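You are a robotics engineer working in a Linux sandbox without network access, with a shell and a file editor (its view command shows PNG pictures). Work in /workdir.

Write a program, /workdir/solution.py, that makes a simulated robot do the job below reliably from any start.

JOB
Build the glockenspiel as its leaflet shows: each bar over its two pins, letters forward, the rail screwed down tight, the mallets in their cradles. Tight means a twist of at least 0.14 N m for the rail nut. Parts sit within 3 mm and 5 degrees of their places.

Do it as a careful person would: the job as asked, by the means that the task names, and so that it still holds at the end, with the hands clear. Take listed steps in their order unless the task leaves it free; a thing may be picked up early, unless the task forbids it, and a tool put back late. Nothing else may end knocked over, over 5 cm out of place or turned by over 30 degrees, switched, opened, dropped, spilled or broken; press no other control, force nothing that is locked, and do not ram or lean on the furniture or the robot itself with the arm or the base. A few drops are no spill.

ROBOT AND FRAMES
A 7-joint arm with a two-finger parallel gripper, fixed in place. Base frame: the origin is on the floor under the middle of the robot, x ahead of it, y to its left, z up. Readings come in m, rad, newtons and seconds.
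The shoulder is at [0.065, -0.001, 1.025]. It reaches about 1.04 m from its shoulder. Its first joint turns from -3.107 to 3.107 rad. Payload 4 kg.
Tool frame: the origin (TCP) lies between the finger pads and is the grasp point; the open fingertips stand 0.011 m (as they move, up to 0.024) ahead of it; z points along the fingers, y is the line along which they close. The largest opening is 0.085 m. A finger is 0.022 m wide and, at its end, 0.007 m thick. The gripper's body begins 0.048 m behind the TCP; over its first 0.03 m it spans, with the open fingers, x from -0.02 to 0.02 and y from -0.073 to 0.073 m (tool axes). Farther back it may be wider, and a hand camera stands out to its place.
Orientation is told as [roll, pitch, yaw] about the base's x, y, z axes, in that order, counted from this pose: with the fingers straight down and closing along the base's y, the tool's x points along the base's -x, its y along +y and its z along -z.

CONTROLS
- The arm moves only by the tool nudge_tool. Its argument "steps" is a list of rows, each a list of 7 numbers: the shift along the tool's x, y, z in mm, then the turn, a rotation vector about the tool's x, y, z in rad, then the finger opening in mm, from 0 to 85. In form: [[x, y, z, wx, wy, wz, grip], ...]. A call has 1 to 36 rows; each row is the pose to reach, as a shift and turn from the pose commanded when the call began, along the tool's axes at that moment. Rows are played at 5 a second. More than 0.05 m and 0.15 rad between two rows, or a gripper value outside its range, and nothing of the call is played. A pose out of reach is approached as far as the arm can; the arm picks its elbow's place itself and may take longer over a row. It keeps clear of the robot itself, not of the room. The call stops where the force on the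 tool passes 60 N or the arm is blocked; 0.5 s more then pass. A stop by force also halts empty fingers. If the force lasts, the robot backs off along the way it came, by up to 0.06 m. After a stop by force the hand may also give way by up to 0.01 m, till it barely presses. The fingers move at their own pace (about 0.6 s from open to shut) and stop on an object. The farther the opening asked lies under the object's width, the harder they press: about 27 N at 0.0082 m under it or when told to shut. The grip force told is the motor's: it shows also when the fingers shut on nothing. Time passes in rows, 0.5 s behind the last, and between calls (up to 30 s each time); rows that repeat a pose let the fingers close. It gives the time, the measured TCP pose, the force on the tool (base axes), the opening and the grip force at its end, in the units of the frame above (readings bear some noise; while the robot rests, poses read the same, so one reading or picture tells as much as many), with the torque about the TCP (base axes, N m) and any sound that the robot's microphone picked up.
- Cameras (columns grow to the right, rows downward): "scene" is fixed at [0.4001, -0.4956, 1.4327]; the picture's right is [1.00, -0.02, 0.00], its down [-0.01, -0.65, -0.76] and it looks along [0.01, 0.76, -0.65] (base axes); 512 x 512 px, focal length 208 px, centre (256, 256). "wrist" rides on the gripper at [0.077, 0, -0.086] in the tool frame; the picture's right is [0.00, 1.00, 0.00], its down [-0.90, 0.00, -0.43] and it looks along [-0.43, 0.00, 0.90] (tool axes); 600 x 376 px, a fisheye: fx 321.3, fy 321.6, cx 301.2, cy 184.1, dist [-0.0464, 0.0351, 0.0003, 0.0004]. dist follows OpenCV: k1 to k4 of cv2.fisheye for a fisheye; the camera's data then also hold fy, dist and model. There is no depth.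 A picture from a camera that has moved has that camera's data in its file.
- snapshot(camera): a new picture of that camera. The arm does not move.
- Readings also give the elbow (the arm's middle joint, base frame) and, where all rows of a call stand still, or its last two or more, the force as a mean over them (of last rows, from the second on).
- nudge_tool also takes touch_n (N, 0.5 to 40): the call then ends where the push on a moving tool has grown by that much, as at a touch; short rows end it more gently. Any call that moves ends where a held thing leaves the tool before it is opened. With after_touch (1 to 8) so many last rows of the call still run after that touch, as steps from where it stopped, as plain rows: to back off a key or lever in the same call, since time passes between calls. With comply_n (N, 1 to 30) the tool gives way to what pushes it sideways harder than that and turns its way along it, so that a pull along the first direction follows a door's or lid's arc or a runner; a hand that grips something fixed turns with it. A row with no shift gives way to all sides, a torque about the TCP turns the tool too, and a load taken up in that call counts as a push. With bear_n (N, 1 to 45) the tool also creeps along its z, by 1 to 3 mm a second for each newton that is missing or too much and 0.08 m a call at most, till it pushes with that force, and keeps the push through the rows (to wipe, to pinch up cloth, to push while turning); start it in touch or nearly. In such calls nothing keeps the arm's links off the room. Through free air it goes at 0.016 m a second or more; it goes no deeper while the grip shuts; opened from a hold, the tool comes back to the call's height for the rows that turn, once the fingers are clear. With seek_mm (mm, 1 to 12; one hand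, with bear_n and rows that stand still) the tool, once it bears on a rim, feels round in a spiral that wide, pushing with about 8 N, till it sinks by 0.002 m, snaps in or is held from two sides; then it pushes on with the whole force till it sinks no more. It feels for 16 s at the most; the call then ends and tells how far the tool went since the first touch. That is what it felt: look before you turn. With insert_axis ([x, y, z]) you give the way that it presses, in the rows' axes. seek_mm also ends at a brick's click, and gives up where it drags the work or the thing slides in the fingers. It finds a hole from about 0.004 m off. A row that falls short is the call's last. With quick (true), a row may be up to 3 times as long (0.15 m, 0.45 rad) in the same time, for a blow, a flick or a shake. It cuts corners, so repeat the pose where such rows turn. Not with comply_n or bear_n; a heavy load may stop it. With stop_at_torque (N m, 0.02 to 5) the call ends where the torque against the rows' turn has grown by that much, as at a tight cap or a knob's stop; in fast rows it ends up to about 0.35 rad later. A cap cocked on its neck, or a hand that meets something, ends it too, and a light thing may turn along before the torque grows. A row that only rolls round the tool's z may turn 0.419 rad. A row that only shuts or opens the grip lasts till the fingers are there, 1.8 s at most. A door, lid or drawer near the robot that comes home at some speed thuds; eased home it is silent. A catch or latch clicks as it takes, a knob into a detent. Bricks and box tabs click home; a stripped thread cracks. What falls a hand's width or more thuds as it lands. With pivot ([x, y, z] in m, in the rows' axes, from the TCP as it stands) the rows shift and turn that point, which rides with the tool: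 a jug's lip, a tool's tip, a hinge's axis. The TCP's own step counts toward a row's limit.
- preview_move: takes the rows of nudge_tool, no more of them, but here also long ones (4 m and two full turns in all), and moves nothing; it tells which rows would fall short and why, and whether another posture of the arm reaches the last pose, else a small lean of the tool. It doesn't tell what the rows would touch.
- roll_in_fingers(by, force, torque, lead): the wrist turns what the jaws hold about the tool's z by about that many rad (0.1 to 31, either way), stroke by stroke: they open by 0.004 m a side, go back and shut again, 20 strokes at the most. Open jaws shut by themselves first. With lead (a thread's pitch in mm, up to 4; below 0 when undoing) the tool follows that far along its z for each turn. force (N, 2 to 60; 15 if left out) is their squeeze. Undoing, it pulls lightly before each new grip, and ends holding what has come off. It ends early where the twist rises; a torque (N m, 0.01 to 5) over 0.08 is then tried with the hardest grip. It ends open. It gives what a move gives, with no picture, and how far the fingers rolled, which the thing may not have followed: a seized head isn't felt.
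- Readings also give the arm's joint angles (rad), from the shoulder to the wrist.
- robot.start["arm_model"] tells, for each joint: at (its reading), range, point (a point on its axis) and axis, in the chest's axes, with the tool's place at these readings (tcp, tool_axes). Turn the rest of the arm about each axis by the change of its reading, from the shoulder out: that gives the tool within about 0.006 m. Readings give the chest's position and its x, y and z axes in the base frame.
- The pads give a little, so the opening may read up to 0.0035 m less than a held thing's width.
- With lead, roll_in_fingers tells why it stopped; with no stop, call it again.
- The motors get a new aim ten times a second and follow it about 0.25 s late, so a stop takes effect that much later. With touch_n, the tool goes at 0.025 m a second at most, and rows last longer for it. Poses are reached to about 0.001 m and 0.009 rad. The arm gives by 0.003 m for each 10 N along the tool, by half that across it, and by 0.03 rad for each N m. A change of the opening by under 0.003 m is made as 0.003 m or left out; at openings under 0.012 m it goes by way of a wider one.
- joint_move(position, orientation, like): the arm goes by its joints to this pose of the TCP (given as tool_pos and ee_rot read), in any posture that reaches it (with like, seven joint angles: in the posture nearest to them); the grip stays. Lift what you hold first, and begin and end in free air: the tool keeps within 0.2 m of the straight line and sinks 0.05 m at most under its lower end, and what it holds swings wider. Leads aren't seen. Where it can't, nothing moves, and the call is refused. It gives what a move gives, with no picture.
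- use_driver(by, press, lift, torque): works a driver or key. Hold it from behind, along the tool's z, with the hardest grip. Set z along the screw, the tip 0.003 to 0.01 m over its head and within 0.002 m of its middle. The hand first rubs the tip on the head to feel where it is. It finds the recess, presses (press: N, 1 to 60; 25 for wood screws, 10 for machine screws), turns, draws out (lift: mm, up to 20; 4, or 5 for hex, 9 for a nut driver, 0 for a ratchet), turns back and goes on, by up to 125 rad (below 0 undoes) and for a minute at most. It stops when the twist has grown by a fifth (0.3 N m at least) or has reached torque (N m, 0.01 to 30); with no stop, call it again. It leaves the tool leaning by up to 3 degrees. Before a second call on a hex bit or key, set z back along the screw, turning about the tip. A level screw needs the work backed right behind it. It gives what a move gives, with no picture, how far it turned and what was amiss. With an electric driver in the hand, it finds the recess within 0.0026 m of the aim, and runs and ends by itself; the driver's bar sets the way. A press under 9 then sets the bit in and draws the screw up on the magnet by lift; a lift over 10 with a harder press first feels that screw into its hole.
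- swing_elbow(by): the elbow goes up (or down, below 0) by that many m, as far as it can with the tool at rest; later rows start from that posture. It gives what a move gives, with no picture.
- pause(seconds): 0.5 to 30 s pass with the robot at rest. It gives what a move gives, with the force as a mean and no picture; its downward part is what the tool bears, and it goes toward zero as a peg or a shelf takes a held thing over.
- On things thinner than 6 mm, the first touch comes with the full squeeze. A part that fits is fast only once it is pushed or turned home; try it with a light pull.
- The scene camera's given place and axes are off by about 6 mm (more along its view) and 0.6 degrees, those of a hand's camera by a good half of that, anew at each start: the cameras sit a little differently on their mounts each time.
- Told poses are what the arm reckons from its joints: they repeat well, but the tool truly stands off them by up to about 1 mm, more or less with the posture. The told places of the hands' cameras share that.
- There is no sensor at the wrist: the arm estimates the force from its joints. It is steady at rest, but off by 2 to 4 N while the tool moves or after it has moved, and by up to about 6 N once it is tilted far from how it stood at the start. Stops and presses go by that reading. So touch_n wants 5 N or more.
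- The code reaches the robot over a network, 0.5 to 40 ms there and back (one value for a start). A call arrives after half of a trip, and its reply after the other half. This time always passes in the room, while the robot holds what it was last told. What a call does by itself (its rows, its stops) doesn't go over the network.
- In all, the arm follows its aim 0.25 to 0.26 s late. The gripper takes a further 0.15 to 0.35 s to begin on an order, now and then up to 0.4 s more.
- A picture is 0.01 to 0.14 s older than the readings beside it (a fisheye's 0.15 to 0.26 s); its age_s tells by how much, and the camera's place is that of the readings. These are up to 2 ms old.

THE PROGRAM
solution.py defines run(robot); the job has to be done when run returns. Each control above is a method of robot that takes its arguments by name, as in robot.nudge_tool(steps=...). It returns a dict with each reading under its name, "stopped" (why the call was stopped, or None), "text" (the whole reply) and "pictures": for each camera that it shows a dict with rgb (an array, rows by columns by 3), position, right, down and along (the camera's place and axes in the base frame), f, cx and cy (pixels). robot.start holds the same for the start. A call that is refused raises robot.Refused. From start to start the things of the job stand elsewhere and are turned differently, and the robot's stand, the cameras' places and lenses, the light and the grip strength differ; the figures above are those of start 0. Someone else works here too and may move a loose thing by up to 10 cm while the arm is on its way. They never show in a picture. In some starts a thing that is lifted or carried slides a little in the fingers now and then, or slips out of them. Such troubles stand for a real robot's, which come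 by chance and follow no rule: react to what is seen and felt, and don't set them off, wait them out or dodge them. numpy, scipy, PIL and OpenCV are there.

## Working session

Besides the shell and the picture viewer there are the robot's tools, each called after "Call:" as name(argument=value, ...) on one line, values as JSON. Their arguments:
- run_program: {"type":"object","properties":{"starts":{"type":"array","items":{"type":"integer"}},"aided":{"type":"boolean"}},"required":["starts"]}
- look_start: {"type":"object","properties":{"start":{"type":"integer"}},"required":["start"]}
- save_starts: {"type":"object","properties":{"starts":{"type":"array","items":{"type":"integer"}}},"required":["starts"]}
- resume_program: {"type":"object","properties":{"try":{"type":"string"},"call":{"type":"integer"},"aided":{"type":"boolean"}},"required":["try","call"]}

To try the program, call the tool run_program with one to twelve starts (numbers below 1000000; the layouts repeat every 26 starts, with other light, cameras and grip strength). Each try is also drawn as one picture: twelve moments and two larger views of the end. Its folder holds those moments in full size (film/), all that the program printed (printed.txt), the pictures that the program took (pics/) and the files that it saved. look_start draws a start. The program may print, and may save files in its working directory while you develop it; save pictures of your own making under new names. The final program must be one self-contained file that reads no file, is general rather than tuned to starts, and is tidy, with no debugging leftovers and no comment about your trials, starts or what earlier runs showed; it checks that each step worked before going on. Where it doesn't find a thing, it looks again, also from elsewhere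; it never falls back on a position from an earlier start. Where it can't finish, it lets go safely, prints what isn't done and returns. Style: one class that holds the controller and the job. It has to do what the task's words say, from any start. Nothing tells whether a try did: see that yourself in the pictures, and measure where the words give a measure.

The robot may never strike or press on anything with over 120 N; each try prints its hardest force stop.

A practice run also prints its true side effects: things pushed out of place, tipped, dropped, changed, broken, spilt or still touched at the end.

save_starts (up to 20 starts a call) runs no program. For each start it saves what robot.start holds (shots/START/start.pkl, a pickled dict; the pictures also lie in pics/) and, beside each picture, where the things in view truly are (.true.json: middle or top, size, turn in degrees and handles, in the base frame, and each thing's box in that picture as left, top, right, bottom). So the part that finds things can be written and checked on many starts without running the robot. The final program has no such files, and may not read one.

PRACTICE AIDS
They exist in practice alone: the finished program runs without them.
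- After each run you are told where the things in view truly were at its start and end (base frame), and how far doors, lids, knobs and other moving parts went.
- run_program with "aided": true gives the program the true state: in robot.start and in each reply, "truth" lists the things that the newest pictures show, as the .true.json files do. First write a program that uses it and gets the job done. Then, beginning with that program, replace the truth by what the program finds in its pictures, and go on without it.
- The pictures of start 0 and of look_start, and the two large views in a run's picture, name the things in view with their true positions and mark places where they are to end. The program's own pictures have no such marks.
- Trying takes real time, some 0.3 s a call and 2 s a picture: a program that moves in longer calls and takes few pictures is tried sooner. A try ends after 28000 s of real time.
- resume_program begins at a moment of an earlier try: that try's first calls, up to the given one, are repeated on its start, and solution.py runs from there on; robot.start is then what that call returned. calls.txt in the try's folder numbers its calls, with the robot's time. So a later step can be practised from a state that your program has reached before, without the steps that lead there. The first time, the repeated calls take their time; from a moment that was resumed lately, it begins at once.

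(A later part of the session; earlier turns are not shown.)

Call:
run_program(starts=[134,135,136,137,138,139,140,141,142,143,144,145])

```text
start 134: the program ran to its end; ended at 1043 s after 639 calls; force stops 0; side effects: none; picture: runs/068_start134/film.png
truly, at the start (base frame, m): glockenspiel frame middle [0.538, 0.326, 0.756], turned -41.0 degrees; tone bar middle [0.273, 0.468, 0.742], turned -46.0 degrees; tone bar middle [0.728, -0.032, 0.742], turned -47.0 degrees; tone bar middle [0.621, 0.082, 0.742], turned -47.0 degrees; tone bar middle [0.201, 0.543, 0.742], turned -46.0 degrees; tone bar middle [0.657, 0.044, 0.742], turned -47.0 degrees; tone bar middle [0.309, 0.43, 0.742], turned -46.0 degrees; tone bar middle [0.692, 0.006, 0.742], turned -47.0 degrees; tone bar middle [0.237, 0.506, 0.742], turned -46.0 degrees; keeper rail middle [0.388, 0.218, 0.729], turned -41.0 degrees; mallet middle [0.388, 0.609, 0.744], turned -46.0 degrees; mallet middle [0.809, 0.145, 0.744], turned -47.0 degrees; rail nut middle [0.311, 0.589, 0.736], turned 26.0 degrees; rail nut middle [0.533, 0.078, 0.731], turned -136.0 degrees; parts rest middle [0.718, 0.066, 0.738], turned -47.0 degrees; patch lead middle [0.793, -0.143, 0.728]
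truly, at the end (base frame, m): glockenspiel frame middle [0.538, 0.326, 0.756], turned -41.0 degrees; tone bar middle [0.472, 0.417, 0.759], turned -41.0 degrees; tone bar middle [0.498, 0.398, 0.759], turned -41.0 degrees; tone bar middle [0.523, 0.38, 0.759], turned -41.0 degrees; tone bar middle [0.547, 0.36, 0.759], turned -40.0 degrees; tone bar middle [0.572, 0.342, 0.759], turned -41.0 degrees; tone bar middle [0.597, 0.323, 0.759], turned -40.0 degrees; tone bar middle [0.621, 0.304, 0.759], turned -40.0 degrees; tone bar middle [0.646, 0.285, 0.759], turned -40.0 degrees; keeper rail middle [0.582, 0.377, 0.772], turned -41.0 degrees; mallet middle [0.498, 0.274, 0.751], turned -41.0 degrees; mallet middle [0.482, 0.254, 0.751], turned -40.0 degrees; rail nut middle [0.471, 0.472, 0.782], turned -12.0 degrees; rail nut middle [0.693, 0.282, 0.782], turned -156.0 degrees; parts rest middle [0.719, 0.066, 0.738], turned -47.0 degrees; glockenspiel leaflet middle [0.786, 0.433, 0.858], turned -48.0 degrees
truly, parts that move: c six piano key turns from 0 (shut) to 3 (open) degrees: -0 at the start, -0 to -0 on the way, -0 at the end; a sharp five piano key turns from 0 (shut) to 3 (open) degrees: -0 at the start, -0 to -0 on the way, -0 at the end; b five piano key turns from 0 (shut) to 3 (open) degrees: -0 at the start, -0 to -0 on the way, -0 at the end
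The glockenspiel is built.

start 135: the program ran to its end; ended at 1070 s after 674 calls; force stops 0; side effects: none; picture: runs/068_start135/film.png
truly, at the start (base frame, m): glockenspiel frame middle [0.559, 0.364, 0.756], turned -45.0 degrees; tone bar middle [0.298, 0.502, 0.742], turned -47.0 degrees; tone bar middle [0.815, 0.044, 0.742], turned -46.0 degrees; tone bar middle [0.706, 0.156, 0.742], turned -46.0 degrees; tone bar middle [0.226, 0.578, 0.742], turned -47.0 degrees; tone bar middle [0.743, 0.119, 0.742], turned -46.0 degrees; tone bar middle [0.333, 0.464, 0.742], turned -47.0 degrees; tone bar middle [0.779, 0.082, 0.742], turned -46.0 degrees; tone bar middle [0.262, 0.54, 0.742], turned -47.0 degrees; keeper rail middle [0.427, 0.262, 0.729], turned 130.0 degrees; mallet middle [0.413, 0.642, 0.744], turned -47.0 degrees; mallet middle [0.893, 0.223, 0.744], turned -46.0 degrees; rail nut middle [0.315, 0.679, 0.736], turned 71.0 degrees; rail nut middle [0.772, 0.298, 0.731], turned 154.0 degrees; c six piano key middle [0.086, 0.747, 0.794], turned to -0.0 degrees (shut 0.0, open 3.0); b five piano key middle [0.064, 0.755, 0.794], turned to -0.0 degrees (shut 0.0, open 3.0)
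truly, at the end (base frame, m): glockenspiel frame middle [0.56, 0.364, 0.756], turned -45.0 degrees; tone bar middle [0.502, 0.46, 0.759], turned -45.0 degrees; tone bar middle [0.525, 0.439, 0.759], turned -45.0 degrees; tone bar middle [0.549, 0.418, 0.759], turned -45.0 degrees; tone bar middle [0.571, 0.397, 0.759], turned -45.0 degrees; tone bar middle [0.595, 0.377, 0.759], turned -45.0 degrees; tone bar middle [0.618, 0.357, 0.759], turned -45.0 degrees; tone bar middle [0.641, 0.336, 0.759], turned -45.0 degrees; tone bar middle [0.663, 0.315, 0.759], turned -45.0 degrees; keeper rail middle [0.608, 0.411, 0.772], turned 135.0 degrees; mallet middle [0.497, 0.296, 0.751], turned -45.0 degrees; mallet middle [0.516, 0.315, 0.751], turned -45.0 degrees; rail nut middle [0.504, 0.515, 0.782], turned 44.0 degrees; rail nut middle [0.711, 0.308, 0.782], turned 128.0 degrees; parts rest middle [0.324, 0.563, 0.738], turned -47.0 degrees; glockenspiel leaflet middle [0.749, 0.554, 0.858], turned -45.0 degrees
truly, parts that move: c six piano key turns from 0 (shut) to 3 (open) degrees: -0 at the start, -0 to -0 on the way, -0 at the end; b five piano key turns from 0 (shut) to 3 (open) degrees: -0 at the start, -0 to -0 on the way, -0 at the end
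The purple bar: stopped in row 5: the held thing left the tool; the commanded pose is now the measured one.
The glockenspiel is built.

start 136: the program ran to its end; ended at 1222 s after 641 calls; force stops 0; side effects: none; picture: runs/068_start136/film.png
truly, at the start (base frame, m): glockenspiel frame middle [0.538, 0.343, 0.756], turned -47.0 degrees; tone bar middle [0.26, 0.459, 0.742], turned -46.0 degrees; tone bar middle [0.759, -0.005, 0.742], turned -39.0 degrees; tone bar middle [0.638, 0.092, 0.742], turned -39.0 degrees; tone bar middle [0.187, 0.534, 0.742], turned -46.0 degrees; tone bar middle [0.678, 0.06, 0.742], turned -39.0 degrees; tone bar middle [0.296, 0.422, 0.742], turned -46.0 degrees; tone bar middle [0.719, 0.027, 0.742], turned -39.0 degrees; tone bar middle [0.223, 0.496, 0.742], turned -46.0 degrees; keeper rail middle [0.416, 0.204, 0.729], turned 127.0 degrees; mallet middle [0.373, 0.601, 0.744], turned -46.0 degrees; mallet middle [0.814, 0.182, 0.744], turned -39.0 degrees; rail nut middle [0.459, 0.649, 0.731], turned 75.0 degrees; rail nut middle [0.726, 0.188, 0.736], turned -121.0 degrees; parts rest middle [0.284, 0.52, 0.738], turned -46.0 degrees; c six piano key middle [0.051, 0.711, 0.794], turned to -0.0 degrees (shut 0.0, open 3.0)
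truly, at the end (base frame, m): glockenspiel frame middle [0.538, 0.343, 0.756], turned -47.0 degrees; tone bar middle [0.483, 0.44, 0.759], turned -47.0 degrees; tone bar middle [0.638, 0.092, 0.742], turned -39.0 degrees; tone bar middle [0.187, 0.534, 0.742], turned -46.0 degrees; tone bar middle [0.678, 0.06, 0.742], turned -39.0 degrees; tone bar middle [0.29, 0.418, 0.742], turned -40.0 degrees; tone bar middle [0.223, 0.496, 0.742], turned -46.0 degrees; keeper rail middle [0.416, 0.204, 0.729], turned 127.0 degrees; mallet middle [0.373, 0.601, 0.744], turned -46.0 degrees; mallet middle [0.308, 0.527, 0.736], turned -59.0 degrees; rail nut middle [0.459, 0.649, 0.731], turned 75.0 degrees; parts rest middle [0.284, 0.52, 0.738], turned -46.0 degrees; c six piano key middle [0.051, 0.711, 0.794], turned to -0.0 degrees (shut 0.0, open 3.0); a sharp five piano key middle [0.05, 0.755, 0.8], turned to -0.0 degrees (shut 0.0, open 3.0); b five piano key middle [0.029, 0.719, 0.794], turned to -0.0 degrees (shut 0.0, open 3.0); a five piano key middle [0.011, 0.737, 0.794], turned to -0.0 degrees (shut 0.0, open 3.0)
truly, parts that move: c six piano key turns from 0 (shut) to 3 (open) degrees: -0 at the start, -0 to -0 on the way, -0 at the end; a sharp five piano key turns from 0 (shut) to 3 (open) degrees: -0 at the start, -0 to -0 on the way, -0 at the end; b five piano key turns from 0 (shut) to 3 (open) degrees: -0 at the start, -0 to -0 on the way, -0 at the end; a five piano key turns from 0 (shut) to 3 (open) degrees: -0 at the start, -0 to -0 on the way, -0 at the end
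The orange bar: the fingers did not close on it.
The orange bar: the fingers did not close on it.
The orange bar: it is not where it was.
The orange bar: the fingers did not close on it.
The orange bar: it is not where it was.
The orange bar: the fingers did not close on it.
The orange bar: the fingers did not close on it.
The orange bar: no clear way for the hand.
The orange bar: the fingers did not close on it.
The orange bar: no clear way for the hand.
The orange bar: the fingers did not close on it.
The orange bar: it is not where it was.
The orange bar: no clear way for the hand.
The orange bar: the fingers did not close on it.
The orange bar: the fingers did not close on it.
Stopped: the orange bar could not be fitted.
Not done: orange bar, yellow bar, green bar, teal bar, blue bar, purple bar, pink bar, rail, left nut, right nut, rear mallet, front mallet.

start 137: the program ran to its end; ended at 1044 s after 650 calls; force stops 0; side effects: none; picture: runs/068_start137/film.png
truly, at the start (base frame, m): glockenspiel frame middle [0.58, 0.255, 0.756], turned -43.0 degrees; tone bar middle [0.339, 0.382, 0.742], turned -42.0 degrees; tone bar middle [0.773, -0.084, 0.742], turned -57.0 degrees; tone bar middle [0.689, 0.047, 0.742], turned -57.0 degrees; tone bar middle [0.262, 0.451, 0.742], turned -42.0 degrees; tone bar middle [0.717, 0.003, 0.742], turned -57.0 degrees; tone bar middle [0.378, 0.347, 0.742], turned -42.0 degrees; tone bar middle [0.745, -0.04, 0.742], turned -57.0 degrees; tone bar middle [0.301, 0.417, 0.742], turned -42.0 degrees; keeper rail middle [0.48, 0.144, 0.729], turned -48.0 degrees; mallet middle [0.443, 0.531, 0.744], turned -42.0 degrees; mallet middle [0.884, 0.076, 0.744], turned -57.0 degrees; rail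 nut middle [0.473, 0.604, 0.731], turned 112.0 degrees; rail nut middle [0.51, 0.037, 0.731], turned 145.0 degrees; parts rest middle [0.36, 0.444, 0.738], turned -42.0 degrees; c six piano key middle [0.121, 0.64, 0.794], turned to -0.0 degrees (shut 0.0, open 3.0)
truly, at the end (base frame, m): glockenspiel frame middle [0.58, 0.255, 0.756], turned -43.0 degrees; tone bar middle [0.518, 0.349, 0.759], turned -43.0 degrees; tone bar middle [0.543, 0.329, 0.759], turned -43.0 degrees; tone bar middle [0.566, 0.31, 0.759], turned -43.0 degrees; tone bar middle [0.591, 0.289, 0.759], turned -43.0 degrees; tone bar middle [0.614, 0.27, 0.759], turned -43.0 degrees; tone bar middle [0.638, 0.25, 0.759], turned -43.0 degrees; tone bar middle [0.662, 0.23, 0.759], turned -43.0 degrees; tone bar middle [0.684, 0.21, 0.759], turned -43.0 degrees; keeper rail middle [0.626, 0.305, 0.772], turned -43.0 degrees; mallet middle [0.538, 0.205, 0.751], turned -43.0 degrees; mallet middle [0.52, 0.186, 0.751], turned -43.0 degrees; rail nut middle [0.519, 0.404, 0.782], turned 85.0 degrees; rail nut middle [0.732, 0.205, 0.782], turned 116.0 degrees; parts rest middle [0.36, 0.444, 0.738], turned -42.0 degrees; parts rest middle [0.782, 0.015, 0.738], turned -57.0 degrees
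truly, parts that move: c six piano key turns from 0 (shut) to 3 (open) degrees: -0 at the start, -0 to -0 on the way, -0 at the end
The glockenspiel is built.

start 138: the program ran to its end; ended at 1114 s after 704 calls; force stops 0; side effects: none; picture: runs/068_start138/film.png
truly, at the start (base frame, m): glockenspiel frame middle [0.655, 0.304, 0.756], turned -49.0 degrees; tone bar middle [0.381, 0.425, 0.742], turned -45.0 degrees; tone bar middle [0.835, -0.029, 0.742], turned -45.0 degrees; tone bar middle [0.725, 0.081, 0.742], turned -45.0 degrees; tone bar middle [0.308, 0.499, 0.742], turned -45.0 degrees; tone bar middle [0.762, 0.045, 0.742], turned -45.0 degrees; tone bar middle [0.418, 0.388, 0.742], turned -45.0 degrees; tone bar middle [0.798, 0.008, 0.742], turned -45.0 degrees; tone bar middle [0.344, 0.462, 0.742], turned -45.0 degrees; keeper rail middle [0.491, 0.171, 0.729], turned -47.0 degrees; mallet middle [0.493, 0.568, 0.744], turned -45.0 degrees; mallet middle [0.91, 0.151, 0.744], turned -45.0 degrees; rail nut middle [0.267, 0.511, 0.731], turned -71.0 degrees; rail nut middle [0.904, -0.034, 0.731], turned -125.0 degrees
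truly, at the end (base frame, m): glockenspiel frame middle [0.652, 0.305, 0.756], turned -50.0 degrees; tone bar middle [0.602, 0.404, 0.759], turned -49.0 degrees; tone bar middle [0.624, 0.382, 0.759], turned -50.0 degrees; tone bar middle [0.646, 0.36, 0.759], turned -50.0 degrees; tone bar middle [0.666, 0.337, 0.759], turned -50.0 degrees; tone bar middle [0.688, 0.315, 0.759], turned -50.0 degrees; tone bar middle [0.709, 0.292, 0.759], turned -50.0 degrees; tone bar middle [0.73, 0.27, 0.759], turned -50.0 degrees; tone bar middle [0.751, 0.246, 0.759], turned -49.0 degrees; keeper rail middle [0.703, 0.348, 0.772], turned -50.0 degrees; mallet middle [0.585, 0.243, 0.751], turned -50.0 degrees; mallet middle [0.605, 0.26, 0.751], turned -50.0 degrees; rail nut middle [0.609, 0.46, 0.782], turned -142.0 degrees; rail nut middle [0.798, 0.237, 0.782], turned -155.0 degrees; parts rest middle [0.406, 0.486, 0.738], turned -45.0 degrees; glockenspiel leaflet middle [0.793, 0.504, 0.858], turned -45.0 degrees
truly, parts that move: c six piano key turns from 0 (shut) to 3 (open) degrees: -0 at the start, -0 to -0 on the way, -0 at the end; a sharp five piano key turns from 0 (shut) to 3 (open) degrees: -0 at the start, -0 to -0 on the way, -0 at the end; b five piano key turns from 0 (shut) to 3 (open) degrees: -0 at the start, -0 to -0 on the way, -0 at the end
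The teal bar: stopped in row 5: the held thing left the tool; the commanded pose is now the measured one.
The rail: it is not where it was.
The glockenspiel is built.

start 139: the program ran to its end; ended at 1164 s after 719 calls; force stops 0; side effects: none; picture: runs/068_start139/film.png
truly, at the start (base frame, m): glockenspiel frame middle [0.612, 0.251, 0.756], turned -45.0 degrees; tone bar middle [0.334, 0.39, 0.742], turned -48.0 degrees; tone bar middle [0.785, -0.091, 0.742], turned -48.0 degrees; tone bar middle [0.681, 0.025, 0.742], turned -48.0 degrees; tone bar middle [0.264, 0.467, 0.742], turned -48.0 degrees; tone bar middle [0.716, -0.014, 0.742], turned -48.0 degrees; tone bar middle [0.369, 0.352, 0.742], turned -48.0 degrees; tone bar middle [0.751, -0.053, 0.742], turned -48.0 degrees; tone bar middle [0.299, 0.429, 0.742], turned -48.0 degrees; keeper rail middle [0.484, 0.145, 0.729], turned -43.0 degrees; mallet middle [0.452, 0.528, 0.744], turned -48.0 degrees; mallet middle [0.871, 0.084, 0.744], turned -48.0 degrees; rail nut middle [0.453, 0.126, 0.731], turned 131.0 degrees; rail nut middle [0.845, 0.054, 0.736], turned -66.0 degrees; parts rest middle [0.361, 0.45, 0.738], turned -48.0 degrees; c six piano key middle [0.121, 0.64, 0.794], turned to -0.0 degrees (shut 0.0, open 3.0)
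truly, at the end (base frame, m): glockenspiel frame middle [0.612, 0.251, 0.756], turned -46.0 degrees; tone bar middle [0.556, 0.347, 0.759], turned -45.0 degrees; tone bar middle [0.579, 0.326, 0.759], turned -46.0 degrees; tone bar middle [0.602, 0.306, 0.759], turned -46.0 degrees; tone bar middle [0.625, 0.285, 0.759], turned -46.0 degrees; tone bar middle [0.648, 0.264, 0.759], turned -46.0 degrees; tone bar middle [0.67, 0.243, 0.759], turned -46.0 degrees; tone bar middle [0.693, 0.221, 0.759], turned -46.0 degrees; tone bar middle [0.714, 0.2, 0.759], turned -46.0 degrees; keeper rail middle [0.661, 0.298, 0.772], turned -46.0 degrees; mallet middle [0.567, 0.203, 0.751], turned -46.0 degrees; mallet middle [0.55, 0.185, 0.751], turned -46.0 degrees; rail nut middle [0.559, 0.403, 0.782], turned 113.0 degrees; rail nut middle [0.762, 0.194, 0.782], turned -114.0 degrees; parts rest middle [0.779, 0.007, 0.738], turned -48.0 degrees; parts rest middle [0.361, 0.45, 0.738], turned -48.0 degrees
truly, parts that move: c six piano key turns from 0 (shut) to 3 (open) degrees: -0 at the start, -0 to -0 on the way, -0 at the end
The blue bar: the arm stopped on its way: stopped in row 5: the held thing left the tool; the commanded pose is now the measured one.
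The blue bar: there was no room for the fingers.
The purple bar: the arm stopped on its way: stopped in row 10: the held thing left the tool; the commanded pose is now the measured one.
The glockenspiel is built.

start 140: the program ran to its end; ended at 1026 s after 649 calls; force stops 0; side effects: none; picture: runs/068_start140/film.png
truly, at the start (base frame, m): glockenspiel frame middle [0.544, 0.323, 0.756], turned -45.0 degrees; tone bar middle [0.281, 0.458, 0.742], turned -45.0 degrees; tone bar middle [0.746, 0.022, 0.742], turned -46.0 degrees; tone bar middle [0.637, 0.134, 0.742], turned -46.0 degrees; tone bar middle [0.207, 0.531, 0.742], turned -45.0 degrees; tone bar middle [0.674, 0.097, 0.742], turned -46.0 degrees; tone bar middle [0.318, 0.421, 0.742], turned -45.0 degrees; tone bar middle [0.71, 0.06, 0.742], turned -46.0 degrees; tone bar middle [0.244, 0.494, 0.742], turned -45.0 degrees; keeper rail middle [0.397, 0.191, 0.729], turned 131.0 degrees; mallet middle [0.392, 0.602, 0.744], turned -45.0 degrees; mallet middle [0.823, 0.202, 0.744], turned -46.0 degrees; rail nut middle [0.338, 0.32, 0.731], turned 145.0 degrees; rail nut middle [0.806, 0.154, 0.736], turned -119.0 degrees; parts rest middle [0.735, 0.12, 0.738], turned -46.0 degrees
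truly, at the end (base frame, m): glockenspiel frame middle [0.544, 0.324, 0.756], turned -45.0 degrees; tone bar middle [0.486, 0.42, 0.759], turned -45.0 degrees; tone bar middle [0.51, 0.399, 0.759], turned -45.0 degrees; tone bar middle [0.533, 0.378, 0.759], turned -45.0 degrees; tone bar middle [0.556, 0.357, 0.759], turned -45.0 degrees; tone bar middle [0.579, 0.336, 0.759], turned -45.0 degrees; tone bar middle [0.602, 0.316, 0.759], turned -45.0 degrees; tone bar middle [0.625, 0.296, 0.759], turned -45.0 degrees; tone bar middle [0.648, 0.274, 0.759], turned -45.0 degrees; keeper rail middle [0.592, 0.372, 0.772], turned 135.0 degrees; mallet middle [0.482, 0.257, 0.751], turned -45.0 degrees; mallet middle [0.5, 0.275, 0.751], turned -45.0 degrees; rail nut middle [0.489, 0.475, 0.782], turned 104.0 degrees; rail nut middle [0.694, 0.267, 0.782], turned -156.0 degrees; parts rest middle [0.735, 0.121, 0.738], turned -46.0 degrees; parts rest middle [0.305, 0.519, 0.738], turned -45.0 degrees
truly, parts that move: c six piano key turns from 0 (shut) to 3 (open) degrees: -0 at the start, -0 to -0 on the way, -0 at the end; b five piano key turns from 0 (shut) to 3 (open) degrees: -0 at the start, -0 to -0 on the way, -0 at the end
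The glockenspiel is built.

start 141: the program ran to its end; ended at 1079 s after 674 calls; force stops 0; side effects: none; picture: runs/068_start141/film.png
truly, at the start (base frame, m): glockenspiel frame middle [0.589, 0.305, 0.756], turned -47.0 degrees; tone bar middle [0.314, 0.43, 0.742], turned -45.0 degrees; tone bar middle [0.785, -0.052, 0.742], turned -46.0 degrees; tone bar middle [0.677, 0.059, 0.742], turned -46.0 degrees; tone bar middle [0.24, 0.503, 0.742], turned -45.0 degrees; tone bar middle [0.713, 0.022, 0.742], turned -46.0 degrees; tone bar middle [0.351, 0.394, 0.742], turned -45.0 degrees; tone bar middle [0.749, -0.015, 0.742], turned -46.0 degrees; tone bar middle [0.277, 0.467, 0.742], turned -45.0 degrees; keeper rail middle [0.487, 0.155, 0.729], turned -54.0 degrees; mallet middle [0.425, 0.574, 0.744], turned -45.0 degrees; mallet middle [0.863, 0.127, 0.744], turned -46.0 degrees; rail nut middle [0.18, 0.402, 0.731], turned 14.0 degrees; rail nut middle [0.878, 0.221, 0.731], turned 93.0 degrees; parts rest middle [0.338, 0.491, 0.738], turned -45.0 degrees
truly, at the end (base frame, m): glockenspiel frame middle [0.589, 0.305, 0.756], turned -47.0 degrees; tone bar middle [0.535, 0.403, 0.759], turned -47.0 degrees; tone bar middle [0.558, 0.382, 0.759], turned -47.0 degrees; tone bar middle [0.58, 0.361, 0.759], turned -47.0 degrees; tone bar middle [0.602, 0.339, 0.759], turned -47.0 degrees; tone bar middle [0.625, 0.317, 0.759], turned -47.0 degrees; tone bar middle [0.647, 0.296, 0.759], turned -47.0 degrees; tone bar middle [0.669, 0.274, 0.759], turned -47.0 degrees; tone bar middle [0.691, 0.252, 0.759], turned -47.0 degrees; keeper rail middle [0.638, 0.351, 0.772], turned -47.0 degrees; mallet middle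 [0.525, 0.24, 0.751], turned -47.0 degrees; mallet middle [0.544, 0.258, 0.751], turned -47.0 degrees; rail nut middle [0.539, 0.458, 0.782], turned -19.0 degrees; rail nut middle [0.738, 0.244, 0.782], turned 91.0 degrees; glockenspiel leaflet middle [0.757, 0.474, 0.858], turned -46.0 degrees; parts rest middle [0.338, 0.491, 0.738], turned -45.0 degrees
truly, parts that move: a sharp five piano key turns from 0 (shut) to 3 (open) degrees: -0 at the start, -0 to -0 on the way, -0 at the end; c six piano key turns from 0 (shut) to 3 (open) degrees: -0 at the start, -0 to -0 on the way, -0 at the end; b five piano key turns from 0 (shut) to 3 (open) degrees: -0 at the start, -0 to -0 on the way, -0 at the end; a five piano key turns from 0 (shut) to 3 (open) degrees: -0 at the start, -0 to -0 on the way, -0 at the end
The glockenspiel is built.

start 142: the program ran to its end; ended at 1052 s after 643 calls; force stops 0; side effects: none; picture: runs/068_start142/film.png
truly, at the start (base frame, m): glockenspiel frame middle [0.587, 0.164, 0.756], turned -43.0 degrees; tone bar middle [0.363, 0.321, 0.742], turned -45.0 degrees; tone bar middle [0.797, -0.16, 0.742], turned -47.0 degrees; tone bar middle [0.691, -0.046, 0.742], turned -47.0 degrees; tone bar middle [0.289, 0.395, 0.742], turned -45.0 degrees; tone bar middle [0.727, -0.084, 0.742], turned -47.0 degrees; tone bar middle [0.399, 0.285, 0.742], turned -45.0 degrees; tone bar middle [0.762, -0.122, 0.742], turned -47.0 degrees; tone bar middle [0.326, 0.358, 0.742], turned -45.0 degrees; keeper rail middle [0.482, 0.057, 0.729], turned -48.0 degrees; mallet middle [0.475, 0.465, 0.744], turned -45.0 degrees; mallet middle [0.88, 0.017, 0.744], turned -47.0 degrees; rail nut middle [0.536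, 0.525, 0.731], turned 53.0 degrees; parts rest middle [0.387, 0.382, 0.738], turned -45.0 degrees; c six piano key middle [0.121, 0.57, 0.794], turned to -0.0 degrees (shut 0.0, open 3.0); glockenspiel leaflet middle [0.812, 0.35, 0.858], turned -44.0 degrees
truly, at the end (base frame, m): glockenspiel frame middle [0.587, 0.164, 0.756], turned -43.0 degrees; tone bar middle [0.527, 0.258, 0.759], turned -43.0 degrees; tone bar middle [0.55, 0.238, 0.759], turned -43.0 degrees; tone bar middle [0.575, 0.218, 0.759], turned -43.0 degrees; tone bar middle [0.598, 0.198, 0.759], turned -43.0 degrees; tone bar middle [0.622, 0.178, 0.759], turned -43.0 degrees; tone bar middle [0.646, 0.158, 0.759], turned -43.0 degrees; tone bar middle [0.669, 0.139, 0.759], turned -43.0 degrees; tone bar middle [0.692, 0.117, 0.759], turned -43.0 degrees; keeper rail middle [0.633, 0.213, 0.772], turned -44.0 degrees; mallet middle [0.545, 0.114, 0.751], turned -43.0 degrees; mallet middle [0.527, 0.095, 0.751], turned -43.0 degrees; rail nut middle [0.527, 0.313, 0.782], turned 28.0 degrees; rail nut middle [0.74, 0.113, 0.782], turned 42.0 degrees; parts rest middle [0.789, -0.062, 0.738], turned -47.0 degrees; parts rest middle [0.387, 0.382, 0.738], turned -45.0 degrees
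truly, parts that move: c six piano key turns from 0 (shut) to 3 (open) degrees: -0 at the start, -0 to -0 on the way, -0 at the end; g sharp five piano key turns from 0 (shut) to 3 (open) degrees: -0 at the start, -0 to -0 on the way, -0 at the end; a sharp five piano key turns from 0 (shut) to 3 (open) degrees: -0 at the start, -0 to -0 on the way, -0 at the end; b five piano key turns from 0 (shut) to 3 (open) degrees: -0 at the start, -0 to -0 on the way, -0 at the end; f sharp five piano key turns from 0 (shut) to 3 (open) degrees: -0 at the start, -0 to -0 on the way, -0 at the end; f five piano key turns from 0 (shut) to 3 (open) degrees: -0 at the start, -0 to -0 on the way, -0 at the end
The glockenspiel is built.

start 143: the program ran to its end; ended at 1052 s after 652 calls; force stops 0; side effects: none; picture: runs/068_start143/film.png
truly, at the start (base frame, m): glockenspiel frame middle [0.581, 0.23, 0.756], turned -48.0 degrees; tone bar middle [0.31, 0.354, 0.742], turned -45.0 degrees; tone bar middle [0.778, -0.122, 0.742], turned -37.0 degrees; tone bar middle [0.653, -0.029, 0.742], turned -37.0 degrees; tone bar middle [0.237, 0.428, 0.742], turned -45.0 degrees; tone bar middle [0.694, -0.06, 0.742], turned -37.0 degrees; tone bar middle [0.347, 0.317, 0.742], turned -45.0 degrees; tone bar middle [0.736, -0.091, 0.742], turned -37.0 degrees; tone bar middle [0.274, 0.391, 0.742], turned -45.0 degrees; keeper rail middle [0.434, 0.084, 0.729], turned -50.0 degrees; mallet middle [0.422, 0.498, 0.744], turned -45.0 degrees; mallet middle [0.826, 0.067, 0.744], turned -37.0 degrees; rail nut middle [0.465, 0.549, 0.731], turned -92.0 degrees; rail nut middle [0.976, 0.057, 0.731], turned -172.0 degrees; parts rest middle [0.334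, 0.415, 0.738], turned -45.0 degrees; glockenspiel leaflet middle [0.746, 0.397, 0.858], turned -46.0 degrees
truly, at the end (base frame, m): glockenspiel frame middle [0.582, 0.23, 0.756], turned -48.0 degrees; tone bar middle [0.529, 0.329, 0.759], turned -48.0 degrees; tone bar middle [0.551, 0.307, 0.759], turned -49.0 degrees; tone bar middle [0.574, 0.285, 0.759], turned -48.0 degrees; tone bar middle [0.595, 0.263, 0.759], turned -48.0 degrees; tone bar middle [0.617, 0.242, 0.759], turned -48.0 degrees; tone bar middle [0.639, 0.219, 0.759], turned -48.0 degrees; tone bar middle [0.661, 0.198, 0.759], turned -48.0 degrees; tone bar middle [0.683, 0.175, 0.759], turned -48.0 degrees; keeper rail middle [0.632, 0.275, 0.772], turned -48.0 degrees; mallet middle [0.516, 0.167, 0.751], turned -48.0 degrees; mallet middle [0.535, 0.184, 0.751], turned -48.0 degrees; rail nut middle [0.535, 0.384, 0.782], turned -125.0 degrees; rail nut middle [0.729, 0.166, 0.782], turned 99.0 degrees; glockenspiel leaflet middle [0.746, 0.397, 0.858], turned -46.0 degrees; parts rest middle [0.335, 0.415, 0.738], turned -45.0 degrees
truly, parts that move: c six piano key turns from 0 (shut) to 3 (open) degrees: -0 at the start, -0 to -0 on the way, -0 at the end; a sharp five piano key turns from 0 (shut) to 3 (open) degrees: -0 at the start, -0 to -0 on the way, -0 at the end; b five piano key turns from 0 (shut) to 3 (open) degrees: -0 at the start, -0 to -0 on the way, -0 at the end
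The glockenspiel is built.

start 144: the program ran to its end; ended at 1047 s after 653 calls; force stops 0; side effects: none; picture: runs/068_start144/film.png
truly, at the start (base frame, m): glockenspiel frame middle [0.482, 0.36, 0.756], turned -46.0 degrees; tone bar middle [0.25, 0.497, 0.742], turned -43.0 degrees; tone bar middle [0.711, 0.039, 0.742], turned -42.0 degrees; tone bar middle [0.595, 0.143, 0.742], turned -42.0 degrees; tone bar middle [0.173, 0.567, 0.742], turned -43.0 degrees; tone bar middle [0.634, 0.108, 0.742], turned -42.0 degrees; tone bar middle [0.288, 0.461, 0.742], turned -43.0 degrees; tone bar middle [0.673, 0.074, 0.742], turned -42.0 degrees; tone bar middle [0.212, 0.532, 0.742], turned -43.0 degrees; keeper rail middle [0.387, 0.248, 0.729], turned -41.0 degrees; mallet middle [0.356, 0.644, 0.744], turned -43.0 degrees; mallet middle [0.776, 0.223, 0.744], turned -42.0 degrees; rail nut middle [0.369, 0.525, 0.736], turned 1.0 degrees; rail nut middle [0.497, 0.076, 0.731], turned -43.0 degrees; parts rest middle [0.693, 0.136, 0.738], turned -42.0 degrees
truly, at the end (base frame, m): glockenspiel frame middle [0.481, 0.359, 0.756], turned -47.0 degrees; tone bar middle [0.425, 0.455, 0.759], turned -47.0 degrees; tone bar middle [0.448, 0.434, 0.759], turned -46.0 degrees; tone bar middle [0.471, 0.413, 0.759], turned -47.0 degrees; tone bar middle [0.494, 0.392, 0.759], turned -47.0 degrees; tone bar middle [0.516, 0.371, 0.759], turned -47.0 degrees; tone bar middle [0.539, 0.349, 0.759], turned -46.0 degrees; tone bar middle [0.562, 0.328, 0.759], turned -47.0 degrees; tone bar middle [0.583, 0.306, 0.759], turned -47.0 degrees; keeper rail middle [0.53, 0.405, 0.772], turned -47.0 degrees; mallet middle [0.417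, 0.293, 0.751], turned -47.0 degrees; mallet middle [0.436, 0.311, 0.751], turned -47.0 degrees; rail nut middle [0.43, 0.511, 0.782], turned -36.0 degrees; rail nut middle [0.63, 0.299, 0.782], turned -77.0 degrees; parts rest middle [0.271, 0.558, 0.738], turned -43.0 degrees; parts rest middle [0.694, 0.136, 0.738], turned -42.0 degrees
truly, parts that move: c six piano key turns from 0 (shut) to 3 (open) degrees: -0 at the start, -0 to -0 on the way, -0 at the end; a sharp five piano key turns from 0 (shut) to 3 (open) degrees: -0 at the start, -0 to -0 on the way, -0 at the end; b five piano key turns from 0 (shut) to 3 (open) degrees: -0 at the start, -0 to -0 on the way, -0 at the end
The glockenspiel is built.

start 145: the program ran to its end; ended at 1202 s after 765 calls; force stops 0; side effects: none; picture: runs/068_start145/film.png
truly, at the start (base frame, m): glockenspiel frame middle [0.6, 0.336, 0.756], turned -44.0 degrees; tone bar middle [0.364, 0.466, 0.742], turned -43.0 degrees; tone bar middle [0.827, -0.005, 0.742], turned -45.0 degrees; tone bar middle [0.716, 0.105, 0.742], turned -45.0 degrees; tone bar middle [0.288, 0.537, 0.742], turned -43.0 degrees; tone bar middle [0.753, 0.068, 0.742], turned -45.0 degrees; tone bar middle [0.402, 0.43, 0.742], turned -43.0 degrees; tone bar middle [0.79, 0.031, 0.742], turned -45.0 degrees; tone bar middle [0.326, 0.502, 0.742], turned -43.0 degrees; keeper rail middle [0.468, 0.19, 0.729], turned -45.0 degrees; mallet middle [0.471, 0.613, 0.744], turned -43.0 degrees; mallet middle [0.901, 0.175, 0.744], turned -45.0 degrees; rail nut middle [0.188, 0.462, 0.731], turned 110.0 degrees; rail nut middle [0.791, 0.188, 0.736], turned -31.0 degrees; parts rest middle [0.814, 0.092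, 0.738], turned -45.0 degrees
truly, at the end (base frame, m): glockenspiel frame middle [0.599, 0.336, 0.756], turned -44.0 degrees; tone bar middle [0.54, 0.431, 0.759], turned -45.0 degrees; tone bar middle [0.564, 0.411, 0.759], turned -44.0 degrees; tone bar middle [0.588, 0.391, 0.759], turned -44.0 degrees; tone bar middle [0.611, 0.37, 0.759], turned -44.0 degrees; tone bar middle [0.634, 0.35, 0.759], turned -44.0 degrees; tone bar middle [0.658, 0.329, 0.759], turned -44.0 degrees; tone bar middle [0.68, 0.309, 0.759], turned -44.0 degrees; tone bar middle [0.704, 0.288, 0.759], turned -45.0 degrees; keeper rail middle [0.646, 0.385, 0.772], turned -45.0 degrees; mallet middle [0.538, 0.268, 0.751], turned -44.0 degrees; mallet middle [0.556, 0.287, 0.751], turned -44.0 degrees; rail nut middle [0.542, 0.486, 0.782], turned 88.0 degrees; rail nut middle [0.751, 0.282, 0.782], turned -79.0 degrees; parts rest middle [0.387, 0.528, 0.738], turned -43.0 degrees; glockenspiel leaflet middle [0.8, 0.51, 0.858], turned -45.0 degrees
truly, parts that move: c six piano key turns from 0 (shut) to 3 (open) degrees: -0 at the start, -0 to -0 on the way, -0 at the end; a sharp five piano key turns from 0 (shut) to 3 (open) degrees: -0 at the start, -0 to -0 on the way, -0 at the end; b five piano key turns from 0 (shut) to 3 (open) degrees: -0 at the start, -0 to -0 on the way, -0 at the end
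The orange bar: stopped in row 5: the held thing left the tool; the commanded pose is now the measured one.
The yellow bar: the arm stopped on its way: stopped in row 11: the held thing left the tool; the commanded pose is now the measured one.
The green bar: the arm stopped on its way: stopped in row 22: the held thing left the tool; the commanded pose is now the measured one.
The glockenspiel is built.
```

```bash
cd /workdir/dev
ls ../runs/068_start136/pics/*wrist.png | head -40 | xargs -n1 basename | tr '\n' ' '; cat p2_find.py
```

```text
000_wrist.png 004_wrist.png 006_wrist.png 009_wrist.png 011_wrist.png 015_wrist.png 018_wrist.png 022_wrist.png 024_wrist.png 027_wrist.png 030_wrist.png 033_wrist.png 035_wrist.png 037_wrist.png 040_wrist.png 042_wrist.png 044_wrist.png 047_wrist.png 050_wrist.png 052_wrist.png 056_wrist.png 058_wrist.png 060_wrist.png 063_wrist.png 065_wrist.png 067_wrist.png 070_wrist.png 072_wrist.png 074_wrist.png 077_wrist.png 079_wrist.png 081_wrist.png 084_wrist.png 086_wrist.png 088_wrist.png 092_wrist.png 094_wrist.png 097_wrist.png 100_wrist.png 107_wrist.png     # ---------------------------------------------------------------- finding things

    def overhead(self, view):
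        """The picture laid flat on a plane just over the table, with a way back to places."""
        if 'overhead' not in view:
            eye, level = view['camera'][:3, 3], self.table + 15 * MM
            cell = max(eye[2] - level, 0.12) / 240
            steps = np.arange(-360, 361) * cell
            grid = np.stack(np.broadcast_arrays(eye[0] + steps, eye[1] + steps[:, None], level), -1)
            pixels = self.project(view, grid)
            image = self.sample(view['image'], pixels)

            def place(at, z):
                return eye + np.r_[(np.array(at) - 360) * cell, level - eye[2]] * (eye[2] - z) / (eye[2] - level)

            hsv = cv2.cvtColor(cv2.GaussianBlur(image, (0, 0), 1.0) + 2, cv2.COLOR_RGB2HSV)
            view['overhead'] = SimpleNamespace(
                cell=cell, place=place, hue=hsv[..., 0], saturation=hsv[..., 1], tones=np.log(image + 8),
                shade=np.log(image.mean(2) + 4), seen=self.visible(view, pixels))
        return view['overhead']

    def blobs(self, view, hues, size, z):
        """Poses of patches that have about these hues and this length and width."""
        plan, found = self.overhead(view), []
        (length, width), low = size, hues[0]
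        coloured = plan.seen & ((plan.hue - low) % 360 < hues[1] - low)
        disc = [cv2.getStructuringElement(cv2.MORPH_ELLIPSE, (2 * round(r / plan.cell) + 1,) * 2)
                for r in (min(width / 6, 6 * MM), min(width / 4, 8 * MM))]
        for least in (0.72, 0.56, 0.44, 0.36, 0.29, 0.22):
            mask = (coloured & (plan.saturation > least)).astype(np.uint8)
            mask = cv2.morphologyEx(cv2.morphologyEx(mask, cv2.MORPH_CLOSE, disc[0]), cv2.MORPH_OPEN, disc[1])
            for contour in cv2.findContours(mask, cv2.RETR_LIST, cv2.CHAIN_APPROX_SIMPLE)[0]:
                middle, sides, angle = cv2.minAreaRect(contour)
                long = max(sides) * plan.cell
                if not 0.7 * length < long < 1.2 * length:
                    continue
                moments = cv2.moments(contour)
                if not 0.55 * width < moments['m00'] * plan.cell ** 2 / long < 1.15 * width + 10 * MM:
                    continue
                yaw = np.radians(angle) + (sides[1] > sides[0]) * np.pi / 2
                if width < 10 * MM:
                    across = np.array([-np.sin(yaw), np.cos(yaw)])
                    middle += across * (across @ (np.array([moments['m10'], moments['m01']]) / moments['m00'] - middle))
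                missing = (length - long) / 2
                for along in (0, missing, -missing) if missing > 5 * MM else (0,):
                    guess = flat(plan.place(middle, z), yaw) @ pose((along, 0, 0))
                    if all(np.linalg.norm(guess[:3, 3] - other[:3, 3]) > 3 * MM for other in found):
                        found.append(guess)
        return found

    def ribbons(self, view, size, z):
        """Poses of pairs of straight edges of this length and width, for things on a like colour."""
        plan, found = self.overhead(view), []
        cell = np.linalg.norm(plan.place((1, 0), z) - plan.place((0, 0), z))
        slope = cv2.Scharr(plan.tones, -1, 1, 0) + 1j * cv2.Scharr(plan.tones, -1, 0, 1)
        grain = -(slope ** 2).sum(2) / ((np.abs(slope) ** 2).sum(2) + 3) * plan.seen
        length, half = round(size[0] / cell), round(size[1] / 2 / cell)
        for yaw in np.arange(0, np.pi, 0.02):
            turn = cv2.getRotationMatrix2D((360, 360), np.degrees(yaw), 1)
            along = cv2.warpAffine((grain * np.exp(-2j * yaw)).real.astype(np.float32), turn, grain.shape)
            run = cv2.blur(along, (length, 2))
            score = np.minimum(np.roll(run, half, 0), np.roll(run, -half, 0))
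            for row, column in np.argwhere((score > 0.25) & (score == cv2.dilate(score, np.ones((5, 41))))):
                place = plan.place(cv2.invertAffineTransform(turn) @ (column, row, 1), z)
                found.append((score[row, column], place, yaw))
        best = []
        for _, place, yaw in sorted(found, key=lambda entry: -entry[0]):
            if len(best) < 10 and all((np.abs(apply(inv(other), place)[:2]) > (20 * MM, 3 * MM)).any()
                                      for other in best):
                best.append(flat(place, yaw))
        return [guess @ pose((along, 0, 0)) for guess in best for along in (0, -10 * MM, 10 * MM)]

    def dark_spots(self, view, z, bored):
        """Places of dark spots of a nut's or a mallet head's size: with a darker middle, or else just grey."""
        plan = self.overhead(view)
        fine, bore, body, around = (cv2.GaussianBlur(plan.shade, (0, 0), s * MM / plan.cell) for s in (1.2, 3, 6, 12))
        clear = cv2.erode(plan.seen.astype(np.uint8), np.ones((round(16 * MM / plan.cell),) * 2)) > 0
        dark = np.maximum(around - body + 0.02, 0) * clear
        score = np.sqrt(np.maximum(bore - fine, 0) * dark) if bored else dark
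        peaks = (score == cv2.dilate(score, np.ones((11, 11)))) & (score > 0.03)
        rows, columns = np.nonzero(peaks & (bored | (plan.saturation < 0.35)))
        return [plan.place((columns[k], rows[k]), z) for k in np.argsort(-score[rows, columns])[:40 if bored else 10]]

    def shafts(self, view, z):
        """Poses of mallets: from each dark spot, the directions with the clearest pair of straight edges."""
        plan, found = self.overhead(view), []
        yaws, run = np.arange(0, 2 * np.pi, 0.01), np.linspace(25 * MM, HEAD_X - TAIL_X, 60)
        origin = plan.place((0, 0), z)
        cell = plan.place((1, 0), z)[0] - origin[0]
        for head in self.dark_spots(view, z, bored=False):
            tones = []
            for side in np.array([0, -2, 2]) * SHAFT_RADIUS:
                points = complex(*(head - origin)[:2]) + np.exp(1j * yaws)[:, None] * (1j * side - run)
                tones.append(self.sample(plan.tones, np.stack([points.real, points.imag], -1) / cell)[..., :2].mean(2))
            score = np.clip(tones[0] - np.maximum(*tones[1:]), -0.1, 0.15).mean(1)
            if score.max() > 0.03:
                found.append(flat(head, yaws[score.argmax()]) @ pose((-HEAD_X, 0, 0)))
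        return found

    def colours(self, view, place, xs, ys, z):
        """The colours at points of a thing; they are NaN where it is out of view."""
        pixels = self.project(view, apply(place, np.column_stack([a.ravel() for a in np.broadcast_arrays(xs, ys, z)])))
        return np.where(self.visible(view, pixels)[:, None], self.sample(view['image'], pixels) + 2, np.nan)

    def support(self, view, outline, place, hidden=()):
        """The points of an outline that are in view, in its own axes, which of them have an edge
        that stands out of the picture's grain, and which mark how far along its x the thing lies."""
        points, slopes, offset, contrast, _ = self.edges(view, outline, place, 2, hidden)
        found = (np.abs(offset) < 1.2) & (contrast > max(4, 1.1 * view['grain']))
        return apply(inv(place), points), found, np.abs(unit(slopes) @ place[:3, 0]) > 0.35

    def agreement(self, view, part, place):
        """How well a picture bears out a part's outline, its ends and holes above all, from 0 to 1."""
        points, found, crosswise = self.support(view, part.outline, place)
        if part.kind == 'nut':
            return found.sum() / (len(found) + 2)
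        ends = [found[crosswise & (side * points[:, 0] > 0)] for side in (1, -1)[:1 if part.kind == 'mallet' else 2]]
        ends = [end.mean() for end in ends if len(end) > 5]
        return (found.mean() + 2 * min(ends, default=found.mean() / 3)) / 3 if found.any() else 0.0

    def shows(self, view, part, place):
        """Whether a picture takes in most of a part's place, from near by and from above."""
        sight = view['camera'][:3, 3] - place[:3, 3]
        seen = ~np.isnan(self.colours(view, place, np.linspace(-0.9, 0.9, 11) * part.half[0], 0, 0)[:, 0])
        enough = {'nut': seen.all(), 'mallet': seen[-1]}.get(part.kind, seen[0] or seen[-1]) and seen.mean() > 0.5
        return enough and np.linalg.norm(sight) < 0.45 and unit(sight)[2] > 0.6

    def likeness(self, view, part, place):
        """How much a picture looks like a part at a pose, from 0 to 1."""
        if part.kind == 'nut' and part.on_edge:
            angles = np.arange(12) * np.pi / 6
            body, around = (self.colours(view, place, x * np.cos(angles), y * np.sin(angles), 0)
                            for x, y in ((3 * MM, 7 * MM), (16 * MM, 18 * MM)))
            if np.isnan(body).any() or np.isnan(around).all():
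                return 0.0
            flaws = [(np.median(body) / np.nanmedian(around) - 0.8) / 0.2, (hue_and_saturation(body)[1] - 0.33) / 0.2,
                     (0.87 - self.agreement(view, part, place)) / 0.45]
            return float(np.clip(1 - max(flaws), 0, 1))
        if part.kind == 'nut':
            angles, radii = np.arange(12) * np.pi / 6, np.array([[0.7], [5.2], [6.8], [8.4]]) * MM
            seen = self.colours(view, place, radii * np.cos(angles), radii * np.sin(angles), NUT_HEIGHT / 2)
            if np.isnan(seen[:12]).any():
                return 0.0
            low, face, high = np.nanpercentile(seen[12:].mean(1), [8, 50, 92])
            bore, patchy = seen[:12].mean() / face, ((high - low) / face - 0.2) / 0.35
            flaws = [(bore - 0.4) / 0.4, min(patchy, 3 * bore), (hue_and_saturation(seen[12:])[1] - 0.33) / 0.2]
            return float(np.clip(1 - max(flaws), 0, 1))
        run = np.linspace(-0.4, 0.4, 15)[:, None] * part.length
        face = self.colours(view, place, run, np.array([-0.25, 0.25]) * part.width, 0.9 * part.half[2] * part.on_edge)
        if np.isnan(face).all():
            return 0.0
        (hue, saturation), face = hue_and_saturation(face), np.nanmedian(face, 0)
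        if (hue - part.hues[0] + 12) % 360 > part.hues[1] - part.hues[0] + 24 or saturation < 0.15:
            return 0.0
        if part.kind == 'mallet':
            spread = np.array([-4, 0, 4]) * MM
            plain = np.median(self.colours(view, place, HEAD_X + spread[:, None], spread, 0)) > 0.6 * face.mean()
        else:
            axis, sight = np.eye(3)[1 if part.on_edge else 2], unit(apply(inv(place), view['camera'][:3, 3]))
            hole, side = STUD_X if part.kind == 'rail' else NODE * part.length, np.sign(sight) * axis * part.half
            holes, beside = (self.colours(view, place, [-x, x], *side[1:]) for x in (hole, hole - 8 * MM))
            contrast = np.linalg.norm(holes - beside, axis=1) / np.linalg.norm(beside, axis=1)
            plain = abs(sight @ axis) > 0.5 and (contrast < 0.2).any() and not (contrast > 0.2).any()
        if part.kind == 'rail':
            beside = self.colours(view, place, run, np.array([-1, 1]) * (part.width / 2 + 12 * MM), 0).mean(1)
            plain |= PALE_HUE < hue < 180 or (1.15 * beside < face.mean()).sum() > 0.75 * np.isfinite(beside).sum()
        return self.agreement(view, part, place) * (0.3 if plain else 1)

    def letter_end(self, views, part, place):
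        """Toward 1 if a bar's letter is at its end toward -x, toward -1 if at the other, about 0 if none shows."""
        ink, run, across = [], np.linspace(0.34, 0.45, 9)[:, None] * part.length, np.linspace(-5, 5, 9) * MM
        for view in views:
            ends = np.array([self.colours(view, place, side * run, across, BAR_HEIGHT / 2) for side in (-1, 1)])
            if not np.isnan(ends).any():
                face = np.median(ends, (0, 1))
                plain, white = np.percentile(ends[..., np.argmin(face)], (30, 92), 1)
                ink.append((white - plain) / face.max())
        near, far = np.mean(ink, 0) if ink else (0, 0)
        return (near - far) / (near + far + 0.05)

    def guesses(self, view, part, astray):
        """Rough poses for a part. One that has gone astray may lie on the frame, at any of its heights."""
        heights = np.array([3, 16, 29, 42]) * MM + part.half[2] if astray else np.array([part.rest])
        size, eye, middle = (part.length, part.width), view['camera'][:3, 3], self.table + heights.mean()
        if part.kind == 'mallet':
            found = self.shafts(view, middle) if astray else []
            yield from (mat @ pose((0, MAT_MALLET_Y, part.rest)) for mat in self.mats)
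        elif part.kind != 'nut':
            found = self.blobs(view, part.hues, size, middle)
            found += self.ribbons(view, size, middle) if astray and part.kind == 'rail' else []
        elif part.on_edge:
            found = [flat(spot, k * np.pi / 6) for spot in self.dark_spots(view, middle, False) for k in range(6)]
        else:
            found = [flat(spot - part.half * UP) for spot in self.dark_spots(view, middle + part.half[2], True)]
        for guess, z in product(found, self.table + heights):
            guess = shifted(guess, (eye - guess[:3, 3]) * (z - middle) / (eye[2] - middle))
            if z < self.table + 25 * MM or (np.abs(apply(inv(self.frame), guess[:3, 3])) < PLATE + 0.04)[:2].all():
                yield guess

    def judge(self, views, part, place):
        """A part's likeness over all pictures that show it; those that have it in their middle count most."""
        total, weight = 0.0, 0.1
        for view in views:
            if self.shows(view, part, place):
                nearby = self.fit([view], part.outline, place, (1.5, 1.5, 0.5, 0, 0, 10), (3, 2))[0]
                share = unit(apply(inv(view['camera']), place[:3, 3]))[2] ** 6
                total += share * max(self.likeness(view, part, there) for there in (place, nearby))
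                weight += share
        return total / weight

    def vacant(self, part, place):
        """Whether a pose for a part is in the work area, and neither that of another part nor inside one.
        A loose nut may have been knocked away."""
        others = [other for other in self.kit if other is not part and other.pose is not None
                  and (other.done or other.kind != 'nut' or part.kind == 'nut')]
        ends = np.array([[-1], [1]]) * part.half * (1, 0, 0) * (part.kind != 'nut')
        if (np.abs(apply(inv(self.frame) @ place, ends))[:, :2] > WORK_AREA).any():
            return False
        if any(np.abs(apply(self.place_of(other), ends) - apply(place, ends))[:, :2].max() < 8 * MM
               for other in others if other.kind == part.kind != 'bar'):
            return False
        table, *_, leaflet = self.obstacles()
        boxes = [box for other in others for box in bulk(other, self.place_of(other))]
        return clearance([(place, part.half * 0.5)], [table, leaflet, *boxes]) > -1 * MM

    def sharpen(self, view, part, guess, astray):
        """Fits a rough pose for a part to the picture that it was taken from."""
        if part.kind in ('bar', 'rail'):
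            tip = 50 if astray else 5
            return self.fit([view], part.outline, guess, (8, 8, 5, 200 if part.on_edge else tip, tip, 100))[0]
        if part.kind == 'mallet':
            return self.fit([view], part.outline, guess, (6, 3, 2, 0, 5, 20), (3, 2) if astray else (5, 3, 2))[0]
        if part.on_edge:
            return max((self.fit([view], part.outline, guess, (5, 5, 0, 0, 0, 300), reaches)
                        for reaches in ((12, 8, 5, 3, 2), (6, 4, 2))), key=lambda fit: fit[1])[0]
        if self.likeness(view, part, guess) > 0.15:
            return self.fit([view], part.outline, guess, (2, 2, 0, 0, 0, 0), (3, 2))[0]
        return guess

    def search(self, views, part, astray=False):
        """The poses at which pictures show a part, with their likeness, the likeliest first."""
        found, tip = [], 100 if astray else 10
        slack = {'nut': (3, 3, 3, 0, 0, 60), 'mallet': (5, 5, 4, 0, tip, 30)}.get(part.kind, (5, 5, 4, tip, tip, 30))
        for view in views:
            for guess in self.guesses(view, part, astray):
                if not self.shows(view, part, guess) or any(gap(guess, other)[0] < 8 * MM and mark > 0.8
                                                            for mark, other in found):
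                    continue
                guess = self.sharpen(view, part, guess, astray)
                if self.likeness(view, part, guess) < 0.5:
                    continue
                if astray:
                    starts = [(guess, slack, (8, 6, 4, 3, 2)), (guess, slack, (3, 2))]
                else:
                    level = flat((*guess[:2, 3], self.table + part.rest), yaw_of(guess))
                    starts = [(guess, slack, (6, 4, 3, 2)),
                              (level, np.multiply(slack, (1, 1, 0, 0, 0, 1)), (6, 4, 3, 2))]
                showing = [other for other in views if other is view or self.shows(other, part, guess)]
                places = [self.fit(showing, part.outline, *start)[0] for start in starts]
                found += [(self.judge(views, part, place), place) for place in places if self.vacant(part, place)]
        return sorted(found, key=lambda entry: -entry[0])

    def find_leaflet(self, views):
        """The leaflet stands behind the frame; it matters only as a thing to keep clear of."""
        hidden, best = placed(self.frame, frame_boxes()), 0.15
        for x, y, yaw in product(np.linspace(-0.12, 0.12, 7), (0.135, 0.16, 0.185), (-0.05, 0.05)):
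            place = self.fit(views, leaflet_outline, self.frame @ flat((x, y, 0), yaw), (20, 20, 0, 0, 0, 50),
                             (24, 14, 8, 4), hidden)[0]
            found = [self.edges(view, leaflet_outline, place, 4, hidden) for view in views]
            points, _, offset, contrast, _ = (np.concatenate(column) for column in zip(*found))
            sides, clear = points[:, 2] > self.table + MM, contrast ** 2 / (contrast ** 2 + 100) * (np.abs(offset) < 3)
            share = np.prod([clear[group].sum() / (group.sum() + 5) for group in (sides, ~sides)])
            if share > best:
                self.leaflet, best = place, share
```

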